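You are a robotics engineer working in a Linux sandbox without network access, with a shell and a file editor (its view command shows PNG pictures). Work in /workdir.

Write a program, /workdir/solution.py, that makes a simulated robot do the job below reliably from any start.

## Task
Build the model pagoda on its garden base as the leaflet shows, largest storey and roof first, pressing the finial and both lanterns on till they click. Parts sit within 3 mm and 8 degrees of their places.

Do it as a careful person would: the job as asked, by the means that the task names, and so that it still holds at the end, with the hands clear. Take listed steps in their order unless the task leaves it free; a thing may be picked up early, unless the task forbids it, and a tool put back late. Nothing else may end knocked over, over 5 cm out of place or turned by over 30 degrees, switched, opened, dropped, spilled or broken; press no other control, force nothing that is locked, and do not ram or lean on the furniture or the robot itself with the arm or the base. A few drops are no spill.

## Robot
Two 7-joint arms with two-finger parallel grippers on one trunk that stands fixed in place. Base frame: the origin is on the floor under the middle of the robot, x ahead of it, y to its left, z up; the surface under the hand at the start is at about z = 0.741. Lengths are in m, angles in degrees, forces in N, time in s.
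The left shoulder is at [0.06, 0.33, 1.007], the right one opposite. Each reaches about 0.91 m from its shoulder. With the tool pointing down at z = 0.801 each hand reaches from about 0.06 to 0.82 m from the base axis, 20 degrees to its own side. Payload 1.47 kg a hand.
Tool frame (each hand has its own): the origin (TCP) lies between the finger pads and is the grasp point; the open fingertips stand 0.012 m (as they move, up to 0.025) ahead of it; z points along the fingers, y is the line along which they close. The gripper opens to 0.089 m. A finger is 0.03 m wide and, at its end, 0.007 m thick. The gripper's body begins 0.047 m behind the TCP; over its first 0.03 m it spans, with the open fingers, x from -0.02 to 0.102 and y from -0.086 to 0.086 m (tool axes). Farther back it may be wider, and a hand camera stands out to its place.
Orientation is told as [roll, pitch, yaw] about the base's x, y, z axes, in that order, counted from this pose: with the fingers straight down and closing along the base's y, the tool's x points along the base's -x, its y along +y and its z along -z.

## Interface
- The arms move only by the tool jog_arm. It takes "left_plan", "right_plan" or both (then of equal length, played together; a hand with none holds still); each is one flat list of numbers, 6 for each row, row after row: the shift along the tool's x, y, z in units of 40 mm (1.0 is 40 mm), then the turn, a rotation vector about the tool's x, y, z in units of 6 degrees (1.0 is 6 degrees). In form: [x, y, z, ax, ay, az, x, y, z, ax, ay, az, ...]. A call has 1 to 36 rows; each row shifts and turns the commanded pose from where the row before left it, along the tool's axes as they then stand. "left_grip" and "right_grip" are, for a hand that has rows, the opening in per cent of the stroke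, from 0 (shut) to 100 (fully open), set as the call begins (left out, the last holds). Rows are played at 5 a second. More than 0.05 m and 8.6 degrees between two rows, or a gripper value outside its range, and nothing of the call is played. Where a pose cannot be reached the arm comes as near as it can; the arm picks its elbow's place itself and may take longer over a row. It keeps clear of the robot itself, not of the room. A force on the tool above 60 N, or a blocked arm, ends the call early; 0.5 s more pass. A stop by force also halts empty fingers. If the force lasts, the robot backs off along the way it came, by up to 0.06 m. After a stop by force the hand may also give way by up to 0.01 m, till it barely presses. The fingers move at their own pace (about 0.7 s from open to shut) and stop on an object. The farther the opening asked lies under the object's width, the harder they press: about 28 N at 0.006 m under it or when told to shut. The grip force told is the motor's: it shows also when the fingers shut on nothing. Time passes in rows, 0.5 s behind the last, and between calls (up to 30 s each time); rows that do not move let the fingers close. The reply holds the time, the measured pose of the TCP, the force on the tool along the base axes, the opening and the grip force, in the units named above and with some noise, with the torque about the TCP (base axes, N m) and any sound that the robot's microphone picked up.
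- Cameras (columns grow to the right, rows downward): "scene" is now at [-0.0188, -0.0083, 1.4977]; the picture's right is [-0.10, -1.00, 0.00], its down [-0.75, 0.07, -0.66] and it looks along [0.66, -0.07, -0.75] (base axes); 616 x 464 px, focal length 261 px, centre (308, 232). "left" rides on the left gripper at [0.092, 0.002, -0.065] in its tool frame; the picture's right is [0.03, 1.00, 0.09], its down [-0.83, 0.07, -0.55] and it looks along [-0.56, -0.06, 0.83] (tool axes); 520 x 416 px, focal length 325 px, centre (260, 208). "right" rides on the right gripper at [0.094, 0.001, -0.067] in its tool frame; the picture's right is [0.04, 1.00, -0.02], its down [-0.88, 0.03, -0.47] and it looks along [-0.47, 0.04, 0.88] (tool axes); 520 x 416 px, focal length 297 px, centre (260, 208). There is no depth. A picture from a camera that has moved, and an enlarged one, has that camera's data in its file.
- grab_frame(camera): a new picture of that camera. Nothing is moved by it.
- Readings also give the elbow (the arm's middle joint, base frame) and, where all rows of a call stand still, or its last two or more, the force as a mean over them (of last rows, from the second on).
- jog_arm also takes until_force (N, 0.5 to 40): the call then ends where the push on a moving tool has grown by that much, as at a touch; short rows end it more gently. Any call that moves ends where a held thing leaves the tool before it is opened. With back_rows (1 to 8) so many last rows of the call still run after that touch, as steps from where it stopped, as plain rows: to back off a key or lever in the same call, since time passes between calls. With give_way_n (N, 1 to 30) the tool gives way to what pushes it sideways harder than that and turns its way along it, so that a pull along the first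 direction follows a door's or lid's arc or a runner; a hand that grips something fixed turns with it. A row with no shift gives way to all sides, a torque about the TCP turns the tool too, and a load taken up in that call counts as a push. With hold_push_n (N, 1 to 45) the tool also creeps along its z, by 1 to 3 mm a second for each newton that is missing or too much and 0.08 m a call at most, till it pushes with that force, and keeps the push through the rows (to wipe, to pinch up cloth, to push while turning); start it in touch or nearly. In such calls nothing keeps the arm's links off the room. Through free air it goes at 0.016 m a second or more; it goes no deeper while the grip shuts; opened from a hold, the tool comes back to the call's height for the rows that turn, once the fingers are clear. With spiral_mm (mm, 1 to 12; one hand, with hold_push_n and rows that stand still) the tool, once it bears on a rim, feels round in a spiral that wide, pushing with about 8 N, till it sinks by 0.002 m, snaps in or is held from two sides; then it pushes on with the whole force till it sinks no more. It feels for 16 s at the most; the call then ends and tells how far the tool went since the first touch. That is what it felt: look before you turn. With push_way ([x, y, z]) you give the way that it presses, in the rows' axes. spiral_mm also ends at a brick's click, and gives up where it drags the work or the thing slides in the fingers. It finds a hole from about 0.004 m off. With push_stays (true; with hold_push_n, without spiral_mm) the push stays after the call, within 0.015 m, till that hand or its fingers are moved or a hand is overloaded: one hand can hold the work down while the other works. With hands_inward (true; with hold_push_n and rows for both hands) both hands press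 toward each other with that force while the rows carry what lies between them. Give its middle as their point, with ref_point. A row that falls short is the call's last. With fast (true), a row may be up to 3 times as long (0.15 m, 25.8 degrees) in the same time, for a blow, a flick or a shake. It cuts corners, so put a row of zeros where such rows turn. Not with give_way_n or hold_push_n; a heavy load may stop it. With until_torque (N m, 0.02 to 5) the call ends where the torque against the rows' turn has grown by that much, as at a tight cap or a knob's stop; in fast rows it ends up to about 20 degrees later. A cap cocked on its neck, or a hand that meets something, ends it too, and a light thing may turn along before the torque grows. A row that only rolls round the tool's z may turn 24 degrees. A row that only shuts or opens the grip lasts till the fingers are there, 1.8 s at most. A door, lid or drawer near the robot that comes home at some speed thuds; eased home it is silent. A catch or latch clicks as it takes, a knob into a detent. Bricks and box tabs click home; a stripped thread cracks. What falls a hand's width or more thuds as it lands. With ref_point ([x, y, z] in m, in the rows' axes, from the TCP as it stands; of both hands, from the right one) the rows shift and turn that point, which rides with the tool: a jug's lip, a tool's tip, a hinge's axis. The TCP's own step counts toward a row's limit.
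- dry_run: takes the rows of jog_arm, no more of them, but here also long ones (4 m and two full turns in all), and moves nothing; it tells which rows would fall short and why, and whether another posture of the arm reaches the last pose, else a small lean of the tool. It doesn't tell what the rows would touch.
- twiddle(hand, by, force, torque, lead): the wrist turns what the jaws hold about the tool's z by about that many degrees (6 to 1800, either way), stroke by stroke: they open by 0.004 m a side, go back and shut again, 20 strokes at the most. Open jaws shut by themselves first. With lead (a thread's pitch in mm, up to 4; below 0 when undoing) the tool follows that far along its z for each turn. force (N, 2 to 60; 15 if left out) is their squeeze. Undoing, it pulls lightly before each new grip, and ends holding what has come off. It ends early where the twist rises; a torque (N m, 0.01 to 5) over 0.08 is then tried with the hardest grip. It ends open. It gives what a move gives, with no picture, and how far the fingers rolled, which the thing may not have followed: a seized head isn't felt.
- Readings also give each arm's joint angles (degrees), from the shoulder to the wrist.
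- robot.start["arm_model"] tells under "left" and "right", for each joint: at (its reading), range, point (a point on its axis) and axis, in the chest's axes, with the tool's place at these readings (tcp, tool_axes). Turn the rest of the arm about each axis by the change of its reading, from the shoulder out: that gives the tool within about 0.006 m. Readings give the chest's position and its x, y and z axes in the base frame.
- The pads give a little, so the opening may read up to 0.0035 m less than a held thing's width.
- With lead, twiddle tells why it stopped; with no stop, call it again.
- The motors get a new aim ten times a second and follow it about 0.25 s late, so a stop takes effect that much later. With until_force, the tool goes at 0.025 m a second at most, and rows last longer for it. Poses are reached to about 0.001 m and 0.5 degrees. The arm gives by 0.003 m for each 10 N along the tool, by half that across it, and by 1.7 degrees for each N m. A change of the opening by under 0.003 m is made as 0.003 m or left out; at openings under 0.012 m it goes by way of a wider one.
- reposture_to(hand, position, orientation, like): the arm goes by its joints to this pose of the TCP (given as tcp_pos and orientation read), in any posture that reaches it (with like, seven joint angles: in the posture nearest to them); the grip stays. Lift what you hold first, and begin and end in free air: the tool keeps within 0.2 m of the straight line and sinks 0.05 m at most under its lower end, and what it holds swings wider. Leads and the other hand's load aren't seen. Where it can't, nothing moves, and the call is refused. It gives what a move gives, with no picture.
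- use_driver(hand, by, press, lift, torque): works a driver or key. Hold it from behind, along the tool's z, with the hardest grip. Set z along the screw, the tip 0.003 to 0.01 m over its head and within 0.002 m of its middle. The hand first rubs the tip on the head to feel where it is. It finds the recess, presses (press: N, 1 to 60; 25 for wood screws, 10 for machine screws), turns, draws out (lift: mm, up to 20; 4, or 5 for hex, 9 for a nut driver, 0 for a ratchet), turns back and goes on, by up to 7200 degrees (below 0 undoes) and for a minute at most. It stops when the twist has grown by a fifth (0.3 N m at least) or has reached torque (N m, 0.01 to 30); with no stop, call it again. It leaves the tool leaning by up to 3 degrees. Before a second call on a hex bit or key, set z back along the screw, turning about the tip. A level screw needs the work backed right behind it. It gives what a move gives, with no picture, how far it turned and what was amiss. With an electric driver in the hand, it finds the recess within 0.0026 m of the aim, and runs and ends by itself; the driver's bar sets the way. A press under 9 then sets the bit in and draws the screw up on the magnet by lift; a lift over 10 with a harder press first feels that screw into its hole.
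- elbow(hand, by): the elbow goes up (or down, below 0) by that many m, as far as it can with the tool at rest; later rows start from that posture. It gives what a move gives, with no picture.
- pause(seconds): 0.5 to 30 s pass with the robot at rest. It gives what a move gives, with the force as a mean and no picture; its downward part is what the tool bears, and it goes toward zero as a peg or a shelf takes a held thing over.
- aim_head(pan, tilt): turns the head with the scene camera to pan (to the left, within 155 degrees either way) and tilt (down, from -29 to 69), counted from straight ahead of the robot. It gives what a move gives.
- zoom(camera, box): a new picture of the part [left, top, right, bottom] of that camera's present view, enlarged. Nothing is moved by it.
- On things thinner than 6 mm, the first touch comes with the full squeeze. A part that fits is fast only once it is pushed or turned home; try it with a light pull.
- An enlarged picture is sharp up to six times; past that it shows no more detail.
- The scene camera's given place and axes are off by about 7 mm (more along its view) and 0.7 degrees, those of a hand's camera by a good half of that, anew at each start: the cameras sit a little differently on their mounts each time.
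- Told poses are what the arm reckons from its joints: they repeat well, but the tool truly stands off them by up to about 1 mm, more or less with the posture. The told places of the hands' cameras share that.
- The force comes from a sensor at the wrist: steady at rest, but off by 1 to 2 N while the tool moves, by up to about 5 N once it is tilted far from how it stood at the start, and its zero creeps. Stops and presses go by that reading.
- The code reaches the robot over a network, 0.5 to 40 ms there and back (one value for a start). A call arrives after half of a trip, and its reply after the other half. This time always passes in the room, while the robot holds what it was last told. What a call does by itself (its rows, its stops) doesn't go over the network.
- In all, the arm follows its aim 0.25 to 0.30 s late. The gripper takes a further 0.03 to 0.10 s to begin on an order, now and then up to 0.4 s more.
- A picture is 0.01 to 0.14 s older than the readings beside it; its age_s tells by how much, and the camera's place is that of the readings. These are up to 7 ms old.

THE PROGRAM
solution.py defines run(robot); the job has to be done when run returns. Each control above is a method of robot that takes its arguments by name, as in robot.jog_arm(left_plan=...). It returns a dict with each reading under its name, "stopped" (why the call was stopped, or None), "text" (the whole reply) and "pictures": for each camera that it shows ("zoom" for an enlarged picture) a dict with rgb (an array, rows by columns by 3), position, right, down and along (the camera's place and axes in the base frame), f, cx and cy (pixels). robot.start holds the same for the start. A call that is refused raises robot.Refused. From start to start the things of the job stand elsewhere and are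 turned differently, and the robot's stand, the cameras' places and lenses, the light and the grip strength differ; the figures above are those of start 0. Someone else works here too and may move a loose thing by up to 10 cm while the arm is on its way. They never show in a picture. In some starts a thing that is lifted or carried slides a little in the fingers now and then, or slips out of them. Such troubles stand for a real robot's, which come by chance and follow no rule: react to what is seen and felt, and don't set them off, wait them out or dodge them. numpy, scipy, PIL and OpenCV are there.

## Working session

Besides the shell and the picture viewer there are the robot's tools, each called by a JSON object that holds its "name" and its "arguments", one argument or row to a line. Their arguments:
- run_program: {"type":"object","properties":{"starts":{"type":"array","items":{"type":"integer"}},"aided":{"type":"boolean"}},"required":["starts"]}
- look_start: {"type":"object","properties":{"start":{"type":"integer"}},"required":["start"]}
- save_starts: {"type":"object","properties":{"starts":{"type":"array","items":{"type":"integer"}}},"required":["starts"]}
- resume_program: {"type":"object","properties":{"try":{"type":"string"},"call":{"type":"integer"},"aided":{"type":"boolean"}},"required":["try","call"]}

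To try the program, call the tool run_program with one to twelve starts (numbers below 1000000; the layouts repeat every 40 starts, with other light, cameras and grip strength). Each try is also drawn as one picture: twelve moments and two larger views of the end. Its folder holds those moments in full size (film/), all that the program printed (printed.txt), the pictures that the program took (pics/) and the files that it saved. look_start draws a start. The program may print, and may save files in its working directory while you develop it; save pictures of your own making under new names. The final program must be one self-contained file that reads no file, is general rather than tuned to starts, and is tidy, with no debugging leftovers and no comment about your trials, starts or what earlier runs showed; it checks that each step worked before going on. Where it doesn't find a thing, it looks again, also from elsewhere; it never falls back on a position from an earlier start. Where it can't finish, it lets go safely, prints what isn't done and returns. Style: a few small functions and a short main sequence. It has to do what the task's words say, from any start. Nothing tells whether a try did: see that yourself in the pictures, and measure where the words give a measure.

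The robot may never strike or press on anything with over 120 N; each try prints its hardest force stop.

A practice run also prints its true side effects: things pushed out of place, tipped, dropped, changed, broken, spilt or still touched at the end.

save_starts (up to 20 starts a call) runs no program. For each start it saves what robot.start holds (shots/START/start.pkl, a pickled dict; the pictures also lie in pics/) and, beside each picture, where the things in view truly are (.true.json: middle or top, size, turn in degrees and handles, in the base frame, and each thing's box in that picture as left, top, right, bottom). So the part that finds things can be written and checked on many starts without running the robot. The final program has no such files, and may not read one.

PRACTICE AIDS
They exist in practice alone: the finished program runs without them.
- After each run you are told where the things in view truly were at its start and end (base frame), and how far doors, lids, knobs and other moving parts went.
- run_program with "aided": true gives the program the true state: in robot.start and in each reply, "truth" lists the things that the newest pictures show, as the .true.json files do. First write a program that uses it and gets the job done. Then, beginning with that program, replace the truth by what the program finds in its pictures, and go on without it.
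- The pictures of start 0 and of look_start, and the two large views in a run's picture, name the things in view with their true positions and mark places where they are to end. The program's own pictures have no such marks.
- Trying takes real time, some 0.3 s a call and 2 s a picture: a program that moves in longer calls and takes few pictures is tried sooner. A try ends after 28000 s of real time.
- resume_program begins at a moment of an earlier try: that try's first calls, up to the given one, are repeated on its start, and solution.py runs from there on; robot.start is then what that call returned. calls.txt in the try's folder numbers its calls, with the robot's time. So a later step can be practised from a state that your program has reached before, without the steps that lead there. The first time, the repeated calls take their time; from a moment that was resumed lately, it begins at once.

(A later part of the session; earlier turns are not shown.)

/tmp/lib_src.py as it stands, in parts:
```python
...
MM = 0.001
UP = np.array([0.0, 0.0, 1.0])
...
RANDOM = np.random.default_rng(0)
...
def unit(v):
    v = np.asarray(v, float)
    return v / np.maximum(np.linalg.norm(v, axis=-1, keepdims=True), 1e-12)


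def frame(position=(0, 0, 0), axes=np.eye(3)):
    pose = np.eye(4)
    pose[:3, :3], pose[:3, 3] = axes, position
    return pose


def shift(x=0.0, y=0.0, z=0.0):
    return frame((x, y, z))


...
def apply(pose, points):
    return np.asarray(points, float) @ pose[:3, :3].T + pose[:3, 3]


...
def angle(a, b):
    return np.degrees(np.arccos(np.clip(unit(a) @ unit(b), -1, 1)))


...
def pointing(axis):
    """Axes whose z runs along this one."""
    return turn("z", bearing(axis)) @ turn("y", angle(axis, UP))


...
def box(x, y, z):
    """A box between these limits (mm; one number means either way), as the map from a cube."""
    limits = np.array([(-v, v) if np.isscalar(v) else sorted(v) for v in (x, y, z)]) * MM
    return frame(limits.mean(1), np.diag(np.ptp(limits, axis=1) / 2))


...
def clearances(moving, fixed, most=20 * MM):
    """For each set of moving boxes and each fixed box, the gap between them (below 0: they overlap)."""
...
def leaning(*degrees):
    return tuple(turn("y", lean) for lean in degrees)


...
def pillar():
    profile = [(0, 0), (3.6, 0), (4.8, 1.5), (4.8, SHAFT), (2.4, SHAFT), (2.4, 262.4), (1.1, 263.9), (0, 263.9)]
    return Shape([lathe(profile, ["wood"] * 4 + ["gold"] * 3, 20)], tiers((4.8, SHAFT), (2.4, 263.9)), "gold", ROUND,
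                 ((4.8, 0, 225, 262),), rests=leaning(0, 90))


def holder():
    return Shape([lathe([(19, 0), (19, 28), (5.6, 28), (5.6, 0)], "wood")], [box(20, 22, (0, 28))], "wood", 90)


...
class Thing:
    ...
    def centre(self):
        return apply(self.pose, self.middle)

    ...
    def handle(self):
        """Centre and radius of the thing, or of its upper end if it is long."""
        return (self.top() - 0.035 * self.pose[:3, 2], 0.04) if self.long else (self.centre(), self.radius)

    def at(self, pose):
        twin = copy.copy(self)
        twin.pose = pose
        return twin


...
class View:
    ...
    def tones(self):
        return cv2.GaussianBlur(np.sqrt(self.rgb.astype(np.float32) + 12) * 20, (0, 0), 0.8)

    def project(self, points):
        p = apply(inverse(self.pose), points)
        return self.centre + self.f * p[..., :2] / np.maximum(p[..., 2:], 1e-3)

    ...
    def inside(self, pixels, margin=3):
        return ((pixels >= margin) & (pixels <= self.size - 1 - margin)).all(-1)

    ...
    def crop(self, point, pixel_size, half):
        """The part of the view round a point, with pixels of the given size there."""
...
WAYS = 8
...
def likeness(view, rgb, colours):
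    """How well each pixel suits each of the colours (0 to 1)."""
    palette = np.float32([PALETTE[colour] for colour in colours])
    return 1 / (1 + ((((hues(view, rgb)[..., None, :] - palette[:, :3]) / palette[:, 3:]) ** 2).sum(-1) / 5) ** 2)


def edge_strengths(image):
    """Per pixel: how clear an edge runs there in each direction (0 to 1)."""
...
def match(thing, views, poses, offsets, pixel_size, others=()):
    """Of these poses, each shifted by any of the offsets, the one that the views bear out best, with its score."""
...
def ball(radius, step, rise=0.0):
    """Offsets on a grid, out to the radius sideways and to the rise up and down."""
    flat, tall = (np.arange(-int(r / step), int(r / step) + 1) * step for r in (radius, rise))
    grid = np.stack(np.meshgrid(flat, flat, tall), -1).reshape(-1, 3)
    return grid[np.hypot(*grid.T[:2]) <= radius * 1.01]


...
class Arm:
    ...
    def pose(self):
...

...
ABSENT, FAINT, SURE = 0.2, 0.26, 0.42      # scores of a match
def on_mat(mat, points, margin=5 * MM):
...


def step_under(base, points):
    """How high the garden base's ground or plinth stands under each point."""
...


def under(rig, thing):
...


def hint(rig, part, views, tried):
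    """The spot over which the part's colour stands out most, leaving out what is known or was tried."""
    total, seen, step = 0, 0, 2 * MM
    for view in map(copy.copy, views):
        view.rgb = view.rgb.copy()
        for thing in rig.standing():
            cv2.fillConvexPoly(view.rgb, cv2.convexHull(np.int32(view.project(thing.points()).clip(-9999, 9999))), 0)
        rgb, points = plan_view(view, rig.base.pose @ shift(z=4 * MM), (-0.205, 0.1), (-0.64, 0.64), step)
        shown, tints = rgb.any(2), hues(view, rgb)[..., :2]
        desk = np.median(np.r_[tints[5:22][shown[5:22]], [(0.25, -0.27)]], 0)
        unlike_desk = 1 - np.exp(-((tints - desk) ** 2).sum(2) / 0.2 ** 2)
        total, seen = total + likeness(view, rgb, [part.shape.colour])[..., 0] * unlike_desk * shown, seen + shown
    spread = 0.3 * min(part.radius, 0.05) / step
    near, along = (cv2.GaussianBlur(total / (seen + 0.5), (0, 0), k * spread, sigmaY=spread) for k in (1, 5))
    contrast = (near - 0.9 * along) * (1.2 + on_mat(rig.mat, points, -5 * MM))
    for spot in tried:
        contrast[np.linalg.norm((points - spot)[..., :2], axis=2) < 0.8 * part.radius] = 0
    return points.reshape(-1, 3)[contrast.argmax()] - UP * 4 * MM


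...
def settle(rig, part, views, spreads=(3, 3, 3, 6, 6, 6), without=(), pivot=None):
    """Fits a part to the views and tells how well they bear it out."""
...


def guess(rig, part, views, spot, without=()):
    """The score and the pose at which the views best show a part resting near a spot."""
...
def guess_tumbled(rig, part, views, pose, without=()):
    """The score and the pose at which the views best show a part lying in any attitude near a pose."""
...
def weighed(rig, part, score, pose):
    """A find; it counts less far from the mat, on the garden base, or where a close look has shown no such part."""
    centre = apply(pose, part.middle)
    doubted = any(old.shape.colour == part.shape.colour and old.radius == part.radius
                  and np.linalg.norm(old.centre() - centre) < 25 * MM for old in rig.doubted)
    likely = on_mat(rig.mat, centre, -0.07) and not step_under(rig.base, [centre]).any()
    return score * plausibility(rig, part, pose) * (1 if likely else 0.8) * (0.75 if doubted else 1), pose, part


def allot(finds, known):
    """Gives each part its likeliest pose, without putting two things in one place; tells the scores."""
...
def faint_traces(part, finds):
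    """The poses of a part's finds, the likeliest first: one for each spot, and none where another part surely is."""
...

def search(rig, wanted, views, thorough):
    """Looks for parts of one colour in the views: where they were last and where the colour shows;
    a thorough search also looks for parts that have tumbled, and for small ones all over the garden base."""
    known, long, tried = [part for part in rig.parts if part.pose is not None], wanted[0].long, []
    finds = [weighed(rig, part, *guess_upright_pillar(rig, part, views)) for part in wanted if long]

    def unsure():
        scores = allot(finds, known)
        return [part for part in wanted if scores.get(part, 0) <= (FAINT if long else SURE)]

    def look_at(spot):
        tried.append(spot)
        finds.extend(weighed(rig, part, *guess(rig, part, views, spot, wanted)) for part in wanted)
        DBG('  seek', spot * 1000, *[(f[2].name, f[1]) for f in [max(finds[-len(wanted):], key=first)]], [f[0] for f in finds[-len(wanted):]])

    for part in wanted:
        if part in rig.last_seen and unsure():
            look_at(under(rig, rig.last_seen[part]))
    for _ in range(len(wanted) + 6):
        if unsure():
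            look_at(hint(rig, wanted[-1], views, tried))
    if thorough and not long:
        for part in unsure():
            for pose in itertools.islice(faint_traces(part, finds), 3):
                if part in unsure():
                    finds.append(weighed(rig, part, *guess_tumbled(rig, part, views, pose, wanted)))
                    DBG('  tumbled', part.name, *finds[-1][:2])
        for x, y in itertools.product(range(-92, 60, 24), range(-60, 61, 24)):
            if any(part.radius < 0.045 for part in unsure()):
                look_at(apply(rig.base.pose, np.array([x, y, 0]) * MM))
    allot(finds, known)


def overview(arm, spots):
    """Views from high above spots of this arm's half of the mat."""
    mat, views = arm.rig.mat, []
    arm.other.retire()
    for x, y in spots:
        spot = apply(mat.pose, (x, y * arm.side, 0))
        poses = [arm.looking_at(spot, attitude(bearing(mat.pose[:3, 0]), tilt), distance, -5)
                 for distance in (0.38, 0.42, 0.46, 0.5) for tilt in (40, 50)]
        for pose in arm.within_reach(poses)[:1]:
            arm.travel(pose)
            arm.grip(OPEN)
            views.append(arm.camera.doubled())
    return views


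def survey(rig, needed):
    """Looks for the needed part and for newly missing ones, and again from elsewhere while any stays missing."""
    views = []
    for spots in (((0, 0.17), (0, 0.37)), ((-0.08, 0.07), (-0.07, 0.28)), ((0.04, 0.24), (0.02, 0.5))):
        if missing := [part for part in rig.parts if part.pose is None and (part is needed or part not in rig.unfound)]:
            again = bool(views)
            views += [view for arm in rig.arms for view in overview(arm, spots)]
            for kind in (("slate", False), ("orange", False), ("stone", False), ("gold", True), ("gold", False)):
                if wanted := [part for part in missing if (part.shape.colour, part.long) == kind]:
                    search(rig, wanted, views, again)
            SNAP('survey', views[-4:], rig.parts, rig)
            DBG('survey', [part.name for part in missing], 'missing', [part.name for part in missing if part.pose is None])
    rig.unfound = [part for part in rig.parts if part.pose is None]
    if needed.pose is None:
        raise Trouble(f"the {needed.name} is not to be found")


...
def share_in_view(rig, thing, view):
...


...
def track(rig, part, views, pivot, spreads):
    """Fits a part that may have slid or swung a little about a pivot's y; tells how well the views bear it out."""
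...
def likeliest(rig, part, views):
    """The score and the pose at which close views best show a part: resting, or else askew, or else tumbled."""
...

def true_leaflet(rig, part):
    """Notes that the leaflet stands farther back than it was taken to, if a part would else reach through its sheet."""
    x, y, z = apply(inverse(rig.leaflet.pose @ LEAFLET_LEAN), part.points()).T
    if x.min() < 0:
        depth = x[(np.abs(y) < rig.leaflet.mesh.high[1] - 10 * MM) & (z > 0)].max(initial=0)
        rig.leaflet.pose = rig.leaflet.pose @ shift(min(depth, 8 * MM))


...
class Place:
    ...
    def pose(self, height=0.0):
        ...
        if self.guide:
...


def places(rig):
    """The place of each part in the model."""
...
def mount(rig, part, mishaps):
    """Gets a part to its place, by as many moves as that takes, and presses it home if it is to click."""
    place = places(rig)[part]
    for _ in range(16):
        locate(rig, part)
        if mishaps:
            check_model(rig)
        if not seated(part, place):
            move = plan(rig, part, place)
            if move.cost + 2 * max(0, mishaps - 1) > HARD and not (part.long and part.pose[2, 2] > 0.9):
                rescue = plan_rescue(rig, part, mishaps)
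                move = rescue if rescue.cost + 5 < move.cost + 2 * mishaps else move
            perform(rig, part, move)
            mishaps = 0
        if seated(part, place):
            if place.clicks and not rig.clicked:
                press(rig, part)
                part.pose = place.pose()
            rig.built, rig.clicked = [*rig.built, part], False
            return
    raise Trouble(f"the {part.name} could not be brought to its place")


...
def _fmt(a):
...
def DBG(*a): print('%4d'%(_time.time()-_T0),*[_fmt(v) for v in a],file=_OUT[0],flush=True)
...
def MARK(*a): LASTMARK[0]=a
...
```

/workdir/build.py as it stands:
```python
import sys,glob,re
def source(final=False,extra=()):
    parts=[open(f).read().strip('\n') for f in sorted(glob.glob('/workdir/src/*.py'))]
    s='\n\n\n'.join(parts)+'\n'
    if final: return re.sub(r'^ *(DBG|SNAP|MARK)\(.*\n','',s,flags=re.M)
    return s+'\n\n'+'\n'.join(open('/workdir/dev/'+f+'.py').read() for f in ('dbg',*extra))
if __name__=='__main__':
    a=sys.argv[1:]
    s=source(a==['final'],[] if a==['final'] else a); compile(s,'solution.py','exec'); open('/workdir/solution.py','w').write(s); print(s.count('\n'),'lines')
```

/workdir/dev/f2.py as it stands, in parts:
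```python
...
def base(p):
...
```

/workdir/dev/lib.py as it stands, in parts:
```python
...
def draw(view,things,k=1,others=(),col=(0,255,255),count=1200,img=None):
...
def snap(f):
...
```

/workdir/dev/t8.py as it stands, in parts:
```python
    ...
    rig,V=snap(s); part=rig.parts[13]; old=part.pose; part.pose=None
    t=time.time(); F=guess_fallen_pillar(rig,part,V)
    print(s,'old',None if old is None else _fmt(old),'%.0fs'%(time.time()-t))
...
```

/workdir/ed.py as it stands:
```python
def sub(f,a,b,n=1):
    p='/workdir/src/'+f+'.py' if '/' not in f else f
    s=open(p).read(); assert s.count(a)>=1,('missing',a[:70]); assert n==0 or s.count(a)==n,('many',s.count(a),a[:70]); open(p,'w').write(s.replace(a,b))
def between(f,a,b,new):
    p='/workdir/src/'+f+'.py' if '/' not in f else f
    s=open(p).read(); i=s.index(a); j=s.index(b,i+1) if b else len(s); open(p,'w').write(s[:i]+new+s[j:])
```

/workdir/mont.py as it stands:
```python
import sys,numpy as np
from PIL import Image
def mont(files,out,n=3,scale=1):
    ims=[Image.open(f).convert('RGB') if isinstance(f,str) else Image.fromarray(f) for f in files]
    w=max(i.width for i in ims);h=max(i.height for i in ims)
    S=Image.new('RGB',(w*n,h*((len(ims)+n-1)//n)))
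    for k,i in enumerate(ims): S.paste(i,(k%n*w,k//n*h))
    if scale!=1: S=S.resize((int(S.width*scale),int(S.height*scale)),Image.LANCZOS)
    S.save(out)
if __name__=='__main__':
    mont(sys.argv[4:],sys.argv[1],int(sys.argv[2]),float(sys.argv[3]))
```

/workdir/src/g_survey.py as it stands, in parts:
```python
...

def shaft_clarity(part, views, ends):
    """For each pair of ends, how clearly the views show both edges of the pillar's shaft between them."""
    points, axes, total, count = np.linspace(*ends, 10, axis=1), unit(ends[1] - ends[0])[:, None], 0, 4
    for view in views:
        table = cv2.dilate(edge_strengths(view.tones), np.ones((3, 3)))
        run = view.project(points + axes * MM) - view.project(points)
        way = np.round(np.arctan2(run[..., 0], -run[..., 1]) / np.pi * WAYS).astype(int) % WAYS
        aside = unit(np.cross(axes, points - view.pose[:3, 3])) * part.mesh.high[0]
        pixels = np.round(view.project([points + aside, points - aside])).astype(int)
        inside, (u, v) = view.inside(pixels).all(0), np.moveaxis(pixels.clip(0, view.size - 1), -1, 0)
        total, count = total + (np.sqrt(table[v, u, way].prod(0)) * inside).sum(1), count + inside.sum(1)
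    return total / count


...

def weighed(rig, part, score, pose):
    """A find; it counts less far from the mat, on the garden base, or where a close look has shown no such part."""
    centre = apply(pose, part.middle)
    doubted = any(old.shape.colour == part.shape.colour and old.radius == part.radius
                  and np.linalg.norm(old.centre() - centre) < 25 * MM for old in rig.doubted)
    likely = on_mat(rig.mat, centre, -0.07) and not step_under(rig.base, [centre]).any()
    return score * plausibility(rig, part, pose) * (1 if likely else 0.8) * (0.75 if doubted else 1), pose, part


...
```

View /workdir/pics/m2.png

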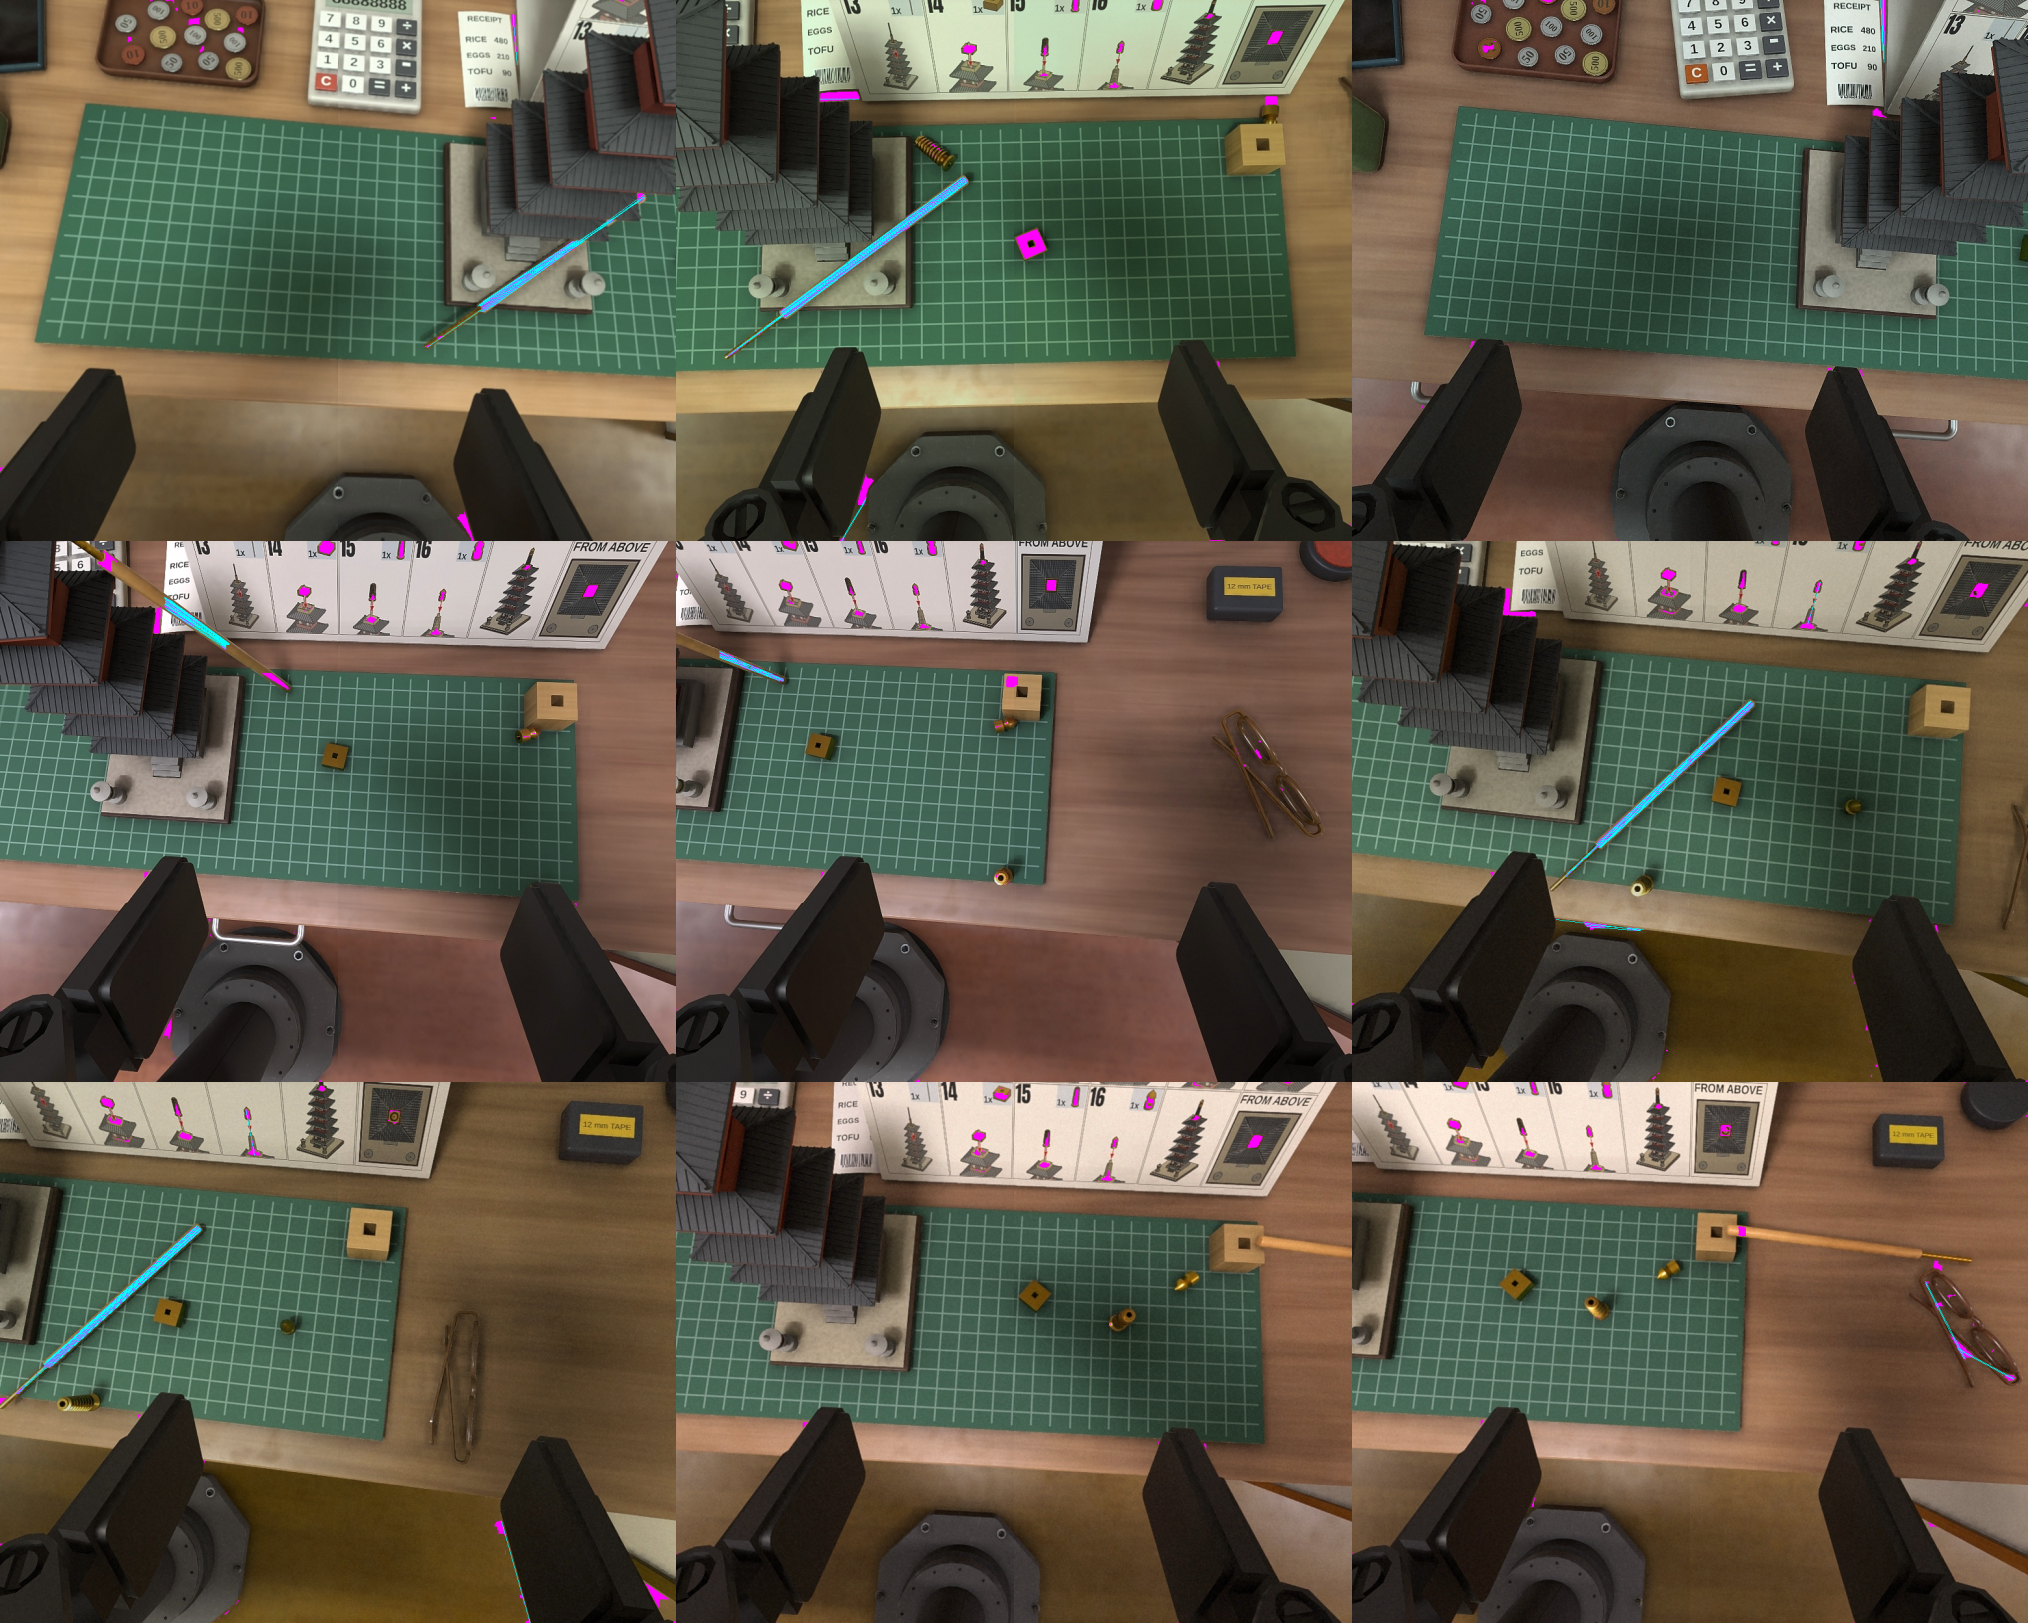

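```bash
cd /workdir && cat > /tmp/e5.py <<'E'
from ed import *
between('g_survey','def shaft_clarity','def weighed','''def shaft_gauge(part, views):
    """A function that tells, for pairs of ends, how clearly the views show both edges of the pillar between them."""
    tables = [np.float16(cv2.dilate(edge_strengths(view.tones), np.ones((3, 3)))) for view in views]

    def clarity(ends):
        points, axes, total, count = np.linspace(ends[:, 0], ends[:, 1], 10, axis=1), unit(np.diff(ends, axis=1)), 0.0, 4
        for view, table in zip(views, tables):
            run = view.project(points + axes * MM) - view.project(points)
            way = np.round(np.arctan2(run[..., 0], -run[..., 1]) / np.pi * WAYS).astype(int) % WAYS
            aside = unit(np.cross(axes, points - view.pose[:3, 3])) * part.mesh.high[0]
            pixels = np.round(view.project([points + aside, points - aside])).astype(int)
            inside, (u, v) = view.inside(pixels).all(0), np.moveaxis(pixels.clip(0, view.size - 1), -1, 0)
            total, count = total + (np.sqrt(table[v, u, way].prod(0, float)) * inside).sum(1), count + inside.sum(1)
        return total / count

    return clarity


def guess_upright_pillar(rig, part, views):
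    """The score and the pose at which the views best show the pillar standing up."""
    feet = rig.holder.pose[:3, 3] + ball(0.14, 1.5 * MM)
    foot = feet[shaft_gauge(part, views)(feet[:, None] + np.outer((40, 190), UP) * part.mm).argmax()]
    found = part.at(frame(foot - UP * 7 * MM * (not on_mat(rig.mat, foot, 0))))
    return settle(rig, found, views, (2, 2, 1, 0.5, 0.5, 1)), found.pose


def wooden_bars(view):
    """Rays through both ends of the longest narrow, wood-coloured bars in a view."""
    warmth = cv2.morphologyEx(cv2.blur(view.tones[..., 0] - view.tones[..., 2], (3, 3)), cv2.MORPH_TOPHAT, np.ones((21, 21)))
    marks = np.uint8((warmth > 14) & (likeness(view, cv2.blur(view.rgb, (3, 3)), ["wood"])[..., 0] > 0.3))
    lines = cv2.HoughLinesP(cv2.erode(marks, np.ones((5, 5))), 1, 0.005, 40, minLineLength=60, maxLineGap=50)
    MARK(marks, lines)
    ends = np.reshape([] if lines is None else lines, (-1, 2, 2))
    return view.rays(ends[np.argsort(np.linalg.norm(ends[:, 0] - ends[:, 1], axis=1))[-12:]])


def rods(rig, views):
    """Pairs of ends over the desk: where the bars of two views meet, or where one would lie flat."""
    bars = [(view.pose[:3, 3], rays) for view in views for rays in wooden_bars(view)]
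    planes = [(rig.mat.pose[:3, 3] + UP * height * MM, UP) for height in (-2, 5, 18)]
    planes += [(eye, np.cross(*rays)) for eye, rays in bars]
    ends = np.reshape([eye + rays * ((spot - eye) @ normal / (rays @ normal + 1e-12))[:, None]
                       for eye, rays in bars for spot, normal in planes], (-1, 2, 3))
    near = (np.abs(ends[..., 2] - rig.mat.pose[2, 3] - 0.13) < 0.14) & on_mat(rig.mat, ends, -0.25)
    return ends[near.all(1) & (np.abs(np.linalg.norm(ends[:, 0] - ends[:, 1], axis=1) - 0.16) < 0.12)]


def guess_fallen_pillar(rig, part, views):
    """Scores and poses at which the views may show the pillar lying or leaning."""
    clarity, ends = shaft_gauge(part, views), rods(rig, views)
    worths = clarity(ends) * np.linalg.norm(ends[:, 0] - ends[:, 1], axis=1).clip(0, 0.2) ** 0.5
    for _ in range(3):
        if worths.max(initial=0) == 0:
            return
        middle, axis = ends[worths.argmax()].mean(0), unit(np.subtract(*ends[worths.argmax()]))
        worths[np.linalg.norm(np.cross(ends - middle, axis), axis=2).max(1) < 15 * MM] = 0
        good = middle + (np.linspace(-70, 70, 40)[:, None, None] + [[-90], [90]]) * MM * axis
        for spread in (4, 3, 2, 1.5, 1, 0.5):
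            tried = (good + RANDOM.normal(size=(100, *good.shape)) * spread * MM).reshape(-1, 2, 3)
            tried = tried.mean(1, keepdims=True) + unit(np.diff(tried, axis=1)) * [[-90], [90]] * MM
            good = tried[np.argsort(-clarity(tried))[:len(good)]]
        for a, b in (good[0], good[0][::-1]):
            poses = [frame((a + b) / 2) @ pointing(b - a) @ shift(z=-along * MM) for along in range(30, 200, 4)]
            found = part.at(match(part, views, poses, np.zeros((1, 3)), 1.2 * MM, rig.things)[1])
            yield settle(rig, found, views, (3, 3, 3, 2, 2, 2)), found.pose


def plausibility(rig, part, pose):
    """Less than 1 if a part at this pose would have its core within the desk, the leaflet or the model's lower parts,
    or if the pillar would not rest on anything."""
    (focus, radius), nest = part.at(pose).handle(), (part, places(rig)[part].support)
    solid = [rig.desk, rig.mat, rig.leaflet, rig.base] + [thing for thing in rig.built if thing not in nest and not thing.long]
    core = frame(focus) @ box(0.2 * radius / MM, 0.2 * radius / MM, 0.5)
    gap = clearances(core[None, None], np.concatenate([thing.pose @ thing.boxes for thing in solid])).min()
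    if part.long:
        gap = min(gap, 22 * MM - abs(part.at(pose).points()[:, 2].min() - rig.mat.pose[2, 3] - 11 * MM))
    return np.interp(gap / MM, (-5, 0), (0.5, 1))


''')
E
PYTHONPATH=. python3 /tmp/e5.py; cd dev; sed -i 's/F=guess_fallen_pillar(rig,part,V)/F=list(guess_fallen_pillar(rig,part,V)); print([round(f[0],2) for f in F])/; s/print(.  best.,best\[0\],_fmt(best\[1\]))/print("  best",best[0],_fmt(best[1]),part.at(best[1]).centre(),rig.mat.pose[2,3])/' t8.py; python3 t8.py 047_start88/s075 046_start51/s075 045_start63/s074 045_start42/s076 045_start55/s087 036_start34/s092 036_start33/s224 046_start51/s076
```

```text
[np.float64(0.39), np.float64(0.24), np.float64(0.39), np.float64(0.19), np.float64(0.24), np.float64(0.12)]
047_start88/s075 old None 8s
  best 0.31511934763033 <657.1 -168.8 769.3 y40.8 t90.0> [ 0.588 -0.056  0.769] 0.7518233764903491
[np.float64(0.32), np.float64(0.38), np.float64(0.29), np.float64(0.39), np.float64(0.19), np.float64(0.18)]
046_start51/s075 old None 7s
  best 0.19565802097256246 <621.7 -52.0 927.7 y113.8 t158.9> [ 0.637 -0.095  0.809] 0.7440545567433313
[np.float64(0.33), np.float64(0.37), np.float64(0.33), np.float64(0.28), np.float64(0.38), np.float64(0.36)]
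045_start63/s074 old <782.7 -216.7 762.0 y136.0 t90.0> 7s
  best 0.35935898216285844 <717.4 -31.7 768.9 y-77.2 t83.3> [ 0.749 -0.158  0.784] 0.7573851306377677
[np.float64(0.43), np.float64(0.56), np.float64(0.44), np.float64(0.57), np.float64(0.43), np.float64(0.55)]
045_start42/s076 old <717.2 -100.8 753.7 y-116.5 t90.0> 5s
  best 0.5743837184259916 <717.2 -100.7 754.6 y-54.0 t90.0> [ 0.634 -0.208  0.755] 0.7488649703817245
[np.float64(0.48), np.float64(0.31), np.float64(0.47), np.float64(0.3), np.float64(0.18), np.float64(0.18)]
045_start55/s087 old <618.2 -383.0 757.2 y-57.2 t90.0> 7s
  best 0.4765387959652338 <618.5 -383.3 757.6 y-128.5 t90.1> [ 0.529 -0.287  0.757] 0.7524483740239496
[np.float64(0.43), np.float64(0.51), np.float64(0.36), np.float64(0.33), np.float64(0.38), np.float64(0.37)]
036_start34/s092 old <778.0 -249.7 755.0 y160.4 t90.4> 5s
  best 0.3776231526390222 <775.2 -481.2 766.1 y114.1 t89.8> [ 0.773 -0.346  0.767] 0.7495531162909345
[np.float64(0.27), np.float64(0.23), np.float64(0.25), np.float64(0.22), np.float64(0.33), np.float64(0.37)]
036_start33/s224 old <733.3 129.2 748.6 y-131.8 t86.3> 7s
  best 0.26906093802019165 <644.3 -205.9 931.0 y-112.9 t126.2> [ 0.682 -0.111  0.856] 0.755393298100992
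[np.float64(0.45), np.float64(0.48), np.float64(0.45), np.float64(0.5), np.float64(0.46), np.float64(0.48)]
046_start51/s076 old None 9s
  best 0.2927057264482435 <645.8 -120.7 742.8 y108.1 t22.7> [ 0.632 -0.073  0.86 ] 0.7440545567433313
```

View /workdir/pics/m.png

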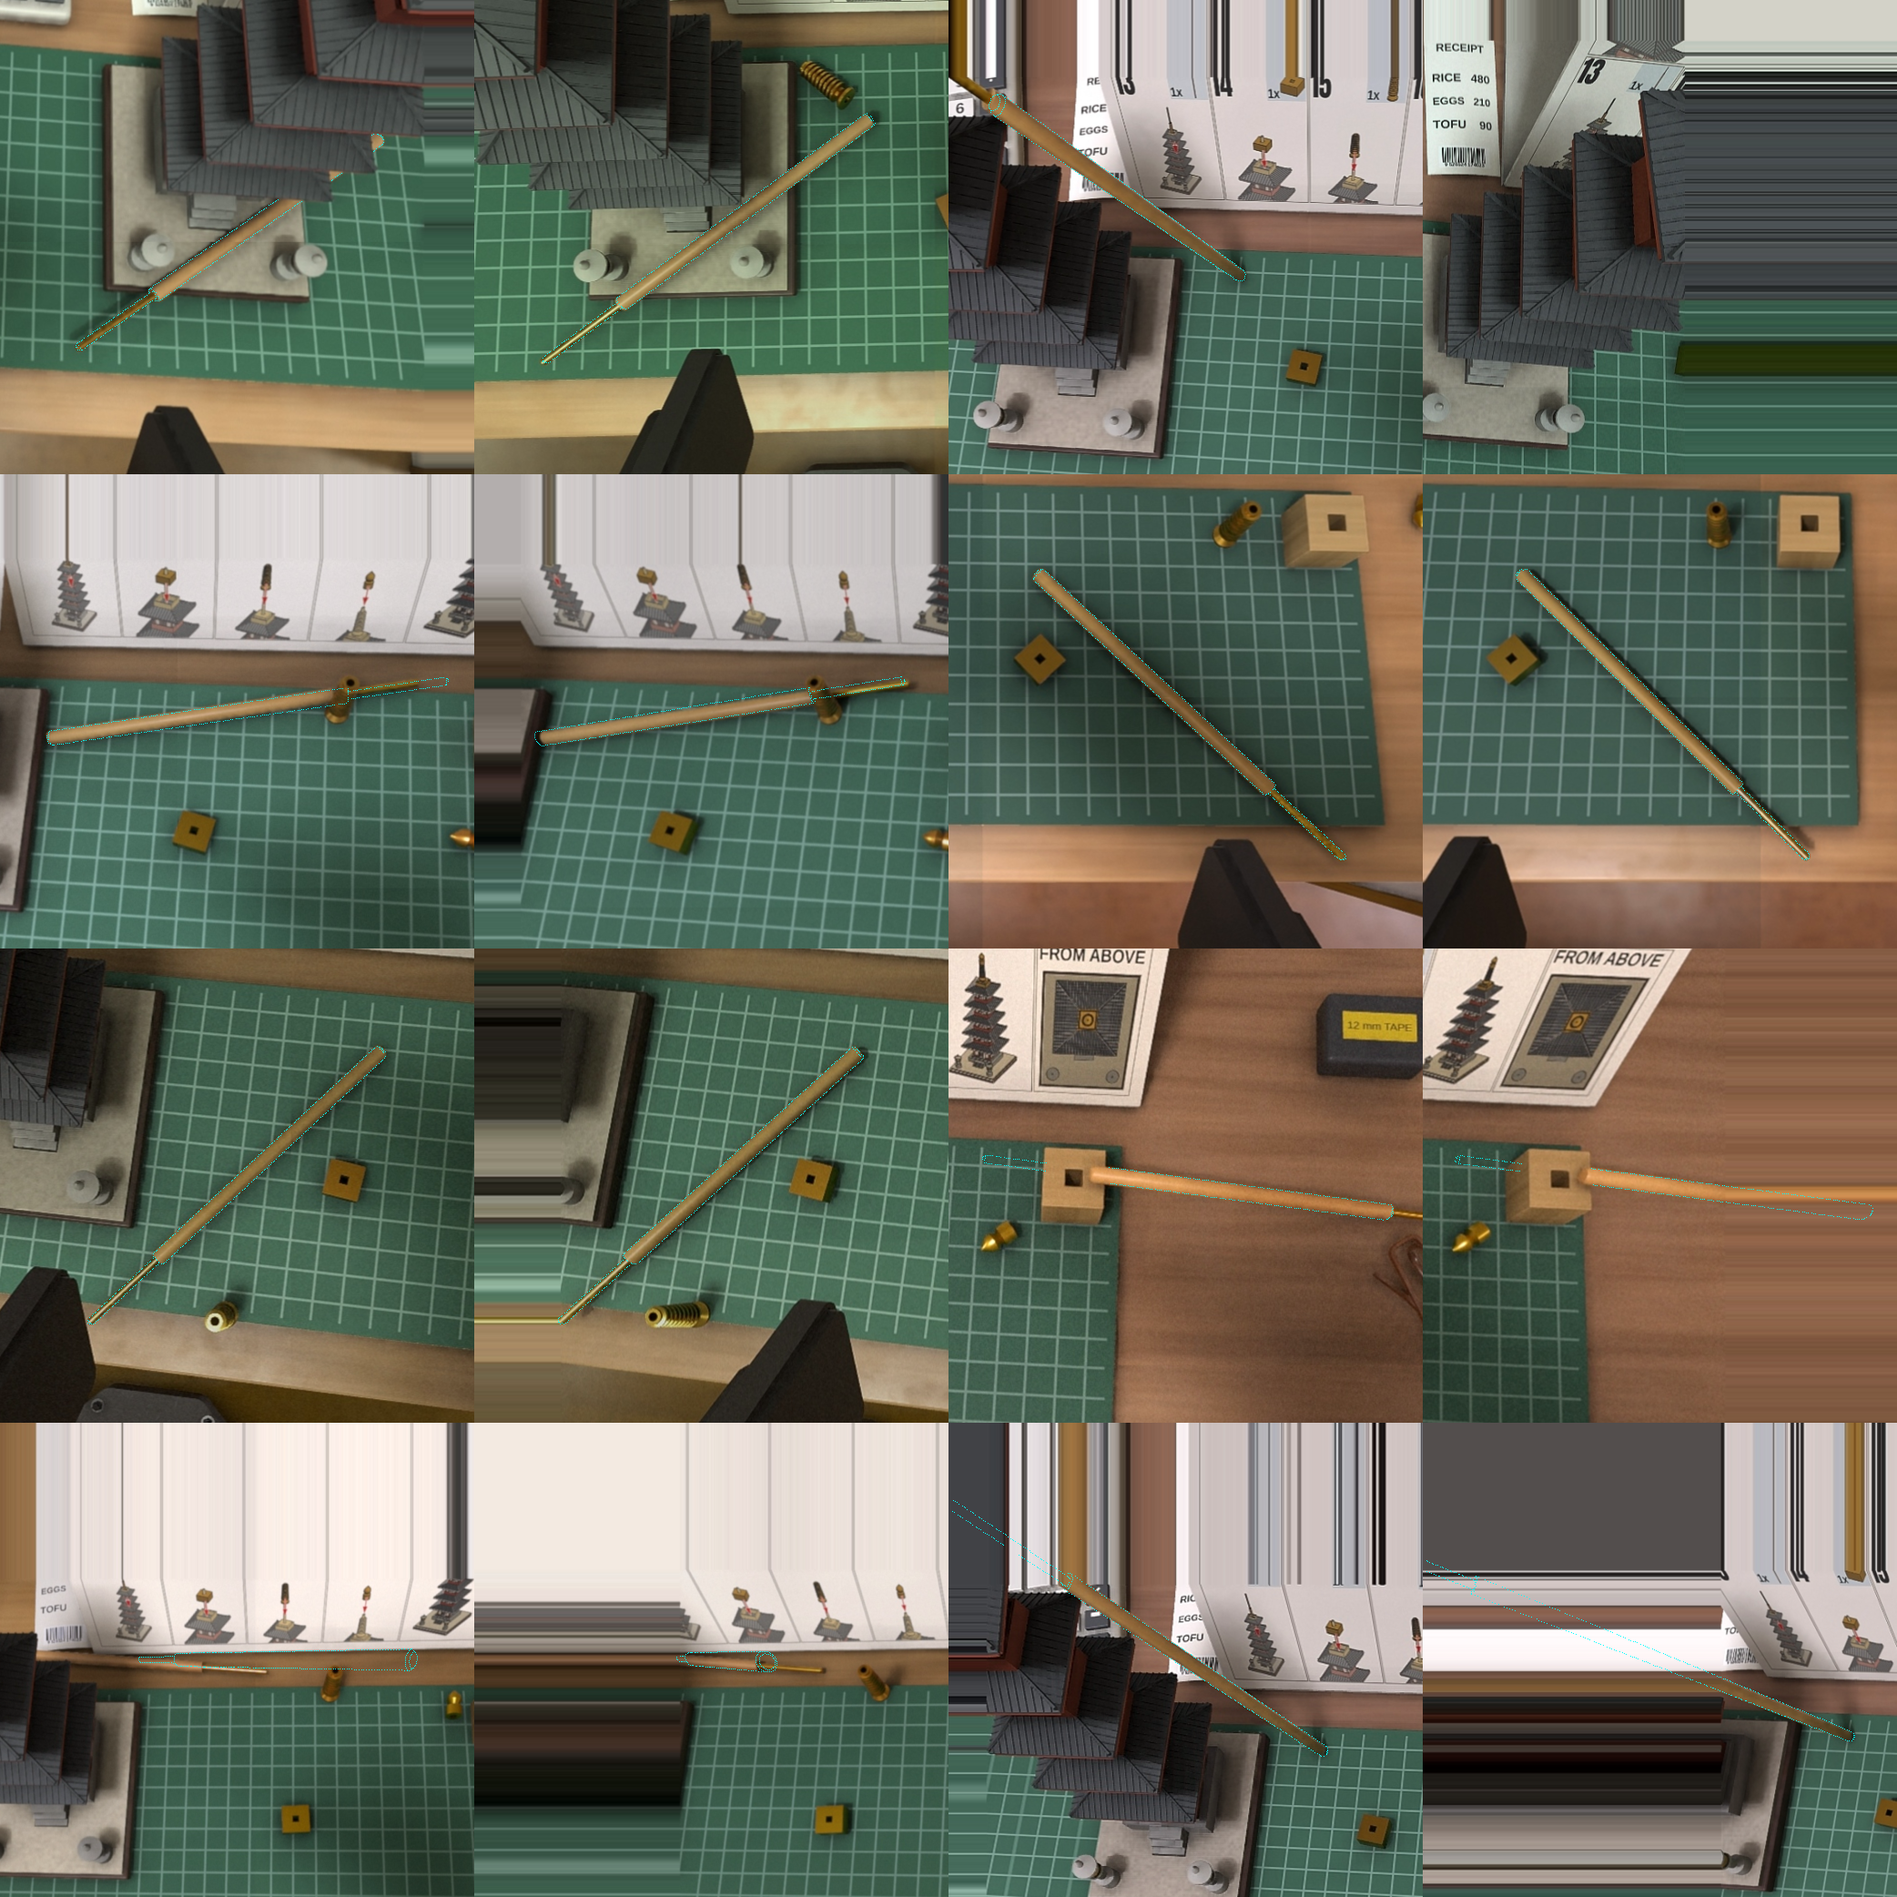

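```bash
cd /workdir && cat > /tmp/e6.py <<'E'
from ed import *
between('g_survey','def plausibility','def weighed','''def plausibility(rig, part, pose):
    """Less than 1 if a part at this pose would have its core within the desk, the leaflet or the model's lower parts,
    or if the pillar would not rest on anything."""
    nest, half = (part, places(rig)[part].support), 0.5 if part.long else 0.2 * part.radius / MM
    solid = [rig.desk, rig.mat, rig.leaflet, rig.holder, rig.base]
    solid += [thing for thing in rig.built if thing not in nest and not thing.long]
    core = frame(part.at(pose).handle()[0]) @ box(half, half, 0.5)
    gap = clearances(core[None, None], np.concatenate([thing.pose @ thing.boxes for thing in solid])).min()
    if part.long:
        gap = min(gap + 3 * MM, 22 * MM - abs(part.at(pose).points()[:, 2].min() - rig.mat.pose[2, 3] - 11 * MM))
    return np.interp(gap / MM, (-5, 0), (0.5, 1))


''')
sub('g_survey','''    likely = on_mat(rig.mat, centre, -0.07) and not step_under(rig.base, [centre]).any()
''','''    likely = part.long or (on_mat(rig.mat, centre, -0.07) and not step_under(rig.base, [centre]).any())
''',1)
between('g_survey','def search(','def overview','''def search(rig, wanted, views, thorough):
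    """Looks for parts of one colour in the views: where they were last and where the colour shows;
    a thorough search also looks for parts that have tumbled, and for small ones all over the garden base."""
    known, finds, tried = [part for part in rig.parts if part.pose is not None], [], []

    def unsure():
        scores = allot(finds, known)
        return [part for part in wanted if scores.get(part, 0) <= SURE]

    def look_at(spot):
        tried.append(spot)
        finds.extend(weighed(rig, part, *guess(rig, part, views, spot, wanted)) for part in wanted)
        DBG('  seek', spot * 1000, *[(f[2].name, f[1]) for f in [max(finds[-len(wanted):], key=first)]], [f[0] for f in finds[-len(wanted):]])

    for part in wanted:
        if part in rig.last_seen and unsure():
            look_at(under(rig, rig.last_seen[part]))
    for _ in range(len(wanted) + 6):
        if unsure():
            look_at(hint(rig, wanted[-1], views, tried))
    if thorough:
        for part in unsure():
            for pose in itertools.islice(faint_traces(part, finds), 3):
                if part in unsure():
                    finds.append(weighed(rig, part, *guess_tumbled(rig, part, views, pose, wanted)))
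                    DBG('  tumbled', part.name, *finds[-1][:2])
        for x, y in itertools.product(range(-92, 60, 24), range(-60, 61, 24)):
            if any(part.radius < 0.045 for part in unsure()):
                look_at(apply(rig.base.pose, np.array([x, y, 0]) * MM))
    allot(finds, known)


def search_pillar(rig, part, views, thorough):
    """Looks for the pillar standing up; a thorough search also looks for it lying or leaning."""
    finds = [guess_upright_pillar(rig, part, views)]
    if thorough and finds[0][0] < SURE:
        finds += guess_fallen_pillar(rig, part, views)
        spots = [under(rig, part.at(pose)) for _, pose in finds[1::2]]
        for _ in range(4):
            spots.append(hint(rig, part, views, spots))
        finds += [guess(rig, part, views, spot, [part]) for spot in spots]
    DBG('  pillar', [find[0] for find in finds], [weighed(rig, part, *find)[0] for find in finds])
    allot([weighed(rig, part, *find) for find in finds], [])


''')
sub('g_survey','''            for kind in (("slate", False), ("orange", False), ("stone", False), ("gold", True), ("gold", False)):
                if wanted := [part for part in missing if (part.shape.colour, part.long) == kind]:
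                    search(rig, wanted, views, again)
''','''            for kind in (("slate", False), ("orange", False), ("stone", False), ("gold", True), ("gold", False)):
                wanted = [part for part in missing if (part.shape.colour, part.long) == kind]
                if wanted and wanted[0].long:
                    search_pillar(rig, wanted[0], views, again)
                elif wanted:
                    search(rig, wanted, views, again)
''',1)
sub('h_look','''def true_leaflet(''','''def likeliest_pillar(rig, part, views, wholes):
    """The score and the pose at which close and whole views best show the pillar."""
    finds = [(track(rig, part, views + wholes, frame(part.handle()[0]), (2, 2, 3, 1, 1, 1)), part.pose)]
    if not upright(part):
        rivals = [part.at(pose) for _, pose in guess_fallen_pillar(rig, part, wholes)]
        finds += [(settle(rig, rival, views + wholes, (3, 3, 3, 2, 2, 2)), rival.pose) for rival in rivals]
        DBG('  pillar', finds)
    return max(((score * plausibility(rig, part, pose), pose) for score, pose in finds), key=first)


def true_leaflet(''',1)
sub('h_look','''    if part.long:
        score = track(rig, part, views + wholes, frame(focus), (2, 2, 3, 1, 1, 1))
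    else:
        score, part.pose = likeliest(rig, part, views)
''','''    score, part.pose = likeliest_pillar(rig, part, views, wholes) if part.long else likeliest(rig, part, views)
''',1)
sub('g_survey','''def hint(''','''def upright(thing):
    return angle(thing.pose[:3, 2], UP) < 8


def hint(''',1)
sub('k_main','''not (part.long and part.pose[2, 2] > 0.9)''','''not (part.long and upright(part))''',1)
E
PYTHONPATH=. python3 /tmp/e6.py; cd dev; cat > t8.py <<'E'
from lib import *
from lib import _fmt
import lib
ims=[]
for s in sys.argv[1:]:
    r,ss=s.split('/'); V=[]
    for k in ss.split(','): rig,W=snap(r+'/'+k); V+=W
    part=rig.parts[13]; old=part.pose; part.pose=None
    t=time.time(); search_pillar(rig,part,V,True)
    print(s,'old',None if old is None else _fmt(old),'new',None if part.pose is None else _fmt(part.pose),'%.0fs'%(time.time()-t))
    if part.pose is not None:
        P=part; V=sorted(V,key=lambda v:-share_in_view(rig,P,v))[:2]
        for v in V: ims.append(draw(v.crop(P.centre(),0.7*MM,220),[P],1,rig.things,count=400))
mont(ims,'../pics/m.png',4,1)
E
python3 t8.py 047_start88/s075,s076 046_start51/s075,s076 045_start63/s074 045_start42/s076 045_start55/s087 036_start34/s092 036_start33/s224 033_start22/s085,s086; grep -a -h "inspect pillar" ../runs/04[4-7]*/dbg.txt | awk '{print $4}' | sort | head -50 | tr '\n' ' '
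```

```text
  87   pillar [0.16 0.48 0.37 0.48 0.37 0.48 0.28 0.50 0.48 0.50 0.39 0.27 0.18 0.27] [0.16 0.48 0.37 0.48 0.37 0.48 0.28 0.50 0.48 0.50 0.39 0.27 0.18 0.27]
047_start88/s075,s076 old None new <656.4 -168.2 770.0 y121.5 t89.8> 87s
 147   pillar [0.12 0.53 0.50 0.42 0.45 0.35 0.37 0.19 0.19 0.18 0.14 0.15 0.14 0.21] [0.12 0.53 0.25 0.21 0.22 0.18 0.18 0.10 0.15 0.15 0.11 0.15 0.10 0.21]
046_start51/s075,s076 old None new <645.3 -119.6 745.3 y107.5 t22.6> 61s
 178   pillar [0.12 0.33 0.37 0.33 0.28 0.38 0.36 0.48 0.48 0.48 0.47 0.15 0.25 0.23] [0.12 0.17 0.20 0.33 0.28 0.34 0.36 0.48 0.48 0.48 0.47 0.15 0.25 0.23]
045_start63/s074 old <782.7 -216.7 762.0 y136.0 t90.0> new <720.8 -28.1 762.0 y-87.9 t90.0> 31s
 204   pillar [0.14 0.43 0.56 0.44 0.57 0.43 0.55 0.56 0.56 0.56 0.55 0.30 0.21 0.17] [0.14 0.43 0.56 0.44 0.57 0.43 0.55 0.56 0.56 0.56 0.55 0.30 0.11 0.17]
045_start42/s076 old <717.2 -100.8 753.7 y-116.5 t90.0> new <717.2 -100.7 754.6 y-54.0 t90.0> 25s
 237   pillar [0.14 0.48 0.31 0.47 0.30 0.18 0.18 0.45 0.46 0.24 0.18 0.19 0.17 0.19] [0.14 0.48 0.31 0.47 0.30 0.09 0.09 0.45 0.46 0.24 0.18 0.09 0.17 0.10]
045_start55/s087 old <618.2 -383.0 757.2 y-57.2 t90.0> new <618.5 -383.3 757.6 y-128.5 t90.1> 33s
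 265   pillar [0.13 0.43 0.51 0.36 0.33 0.38 0.37 0.43 0.43 0.45 0.20 0.19 0.17 0.18] [0.13 0.37 0.45 0.18 0.16 0.38 0.19 0.27 0.21 0.23 0.20 0.10 0.17 0.18]
036_start34/s092 old <778.0 -249.7 755.0 y160.4 t90.4> new <771.4 -283.9 768.1 y95.9 t95.3> 28s
 298   pillar [0.14 0.27 0.23 0.25 0.22 0.33 0.37 0.38 0.37 0.33 0.19 0.21 0.21 0.23] [0.14 0.27 0.23 0.19 0.11 0.33 0.35 0.38 0.37 0.31 0.19 0.21 0.21 0.23]
036_start33/s224 old <733.3 129.2 748.6 y-131.8 t86.3> new <724.9 -173.7 763.7 y-72.3 t91.8> 33s
 364   pillar [0.22 0.26 0.33 0.22 0.25 0.28 0.33 0.28 0.30 0.30 0.19 0.12 0.25 0.21] [0.22 0.13 0.22 0.21 0.25 0.14 0.21 0.28 0.30 0.27 0.17 0.06 0.15 0.18]
033_start22/s085,s086 old None new <699.4 291.3 743.2 y176.6 t90.2> 66s
0.265 0.281 0.296 0.308 0.325 0.369 0.444 0.453 0.466 0.467 0.486 0.488 0.490 0.497 0.498 0.498 0.501 0.503 0.503 0.503 0.509 0.511 0.516 0.530 0.533 0.538 0.543 0.549 0.550 0.558 0.569 0.571 0.577 0.577 0.588 0.599 0.610 
```

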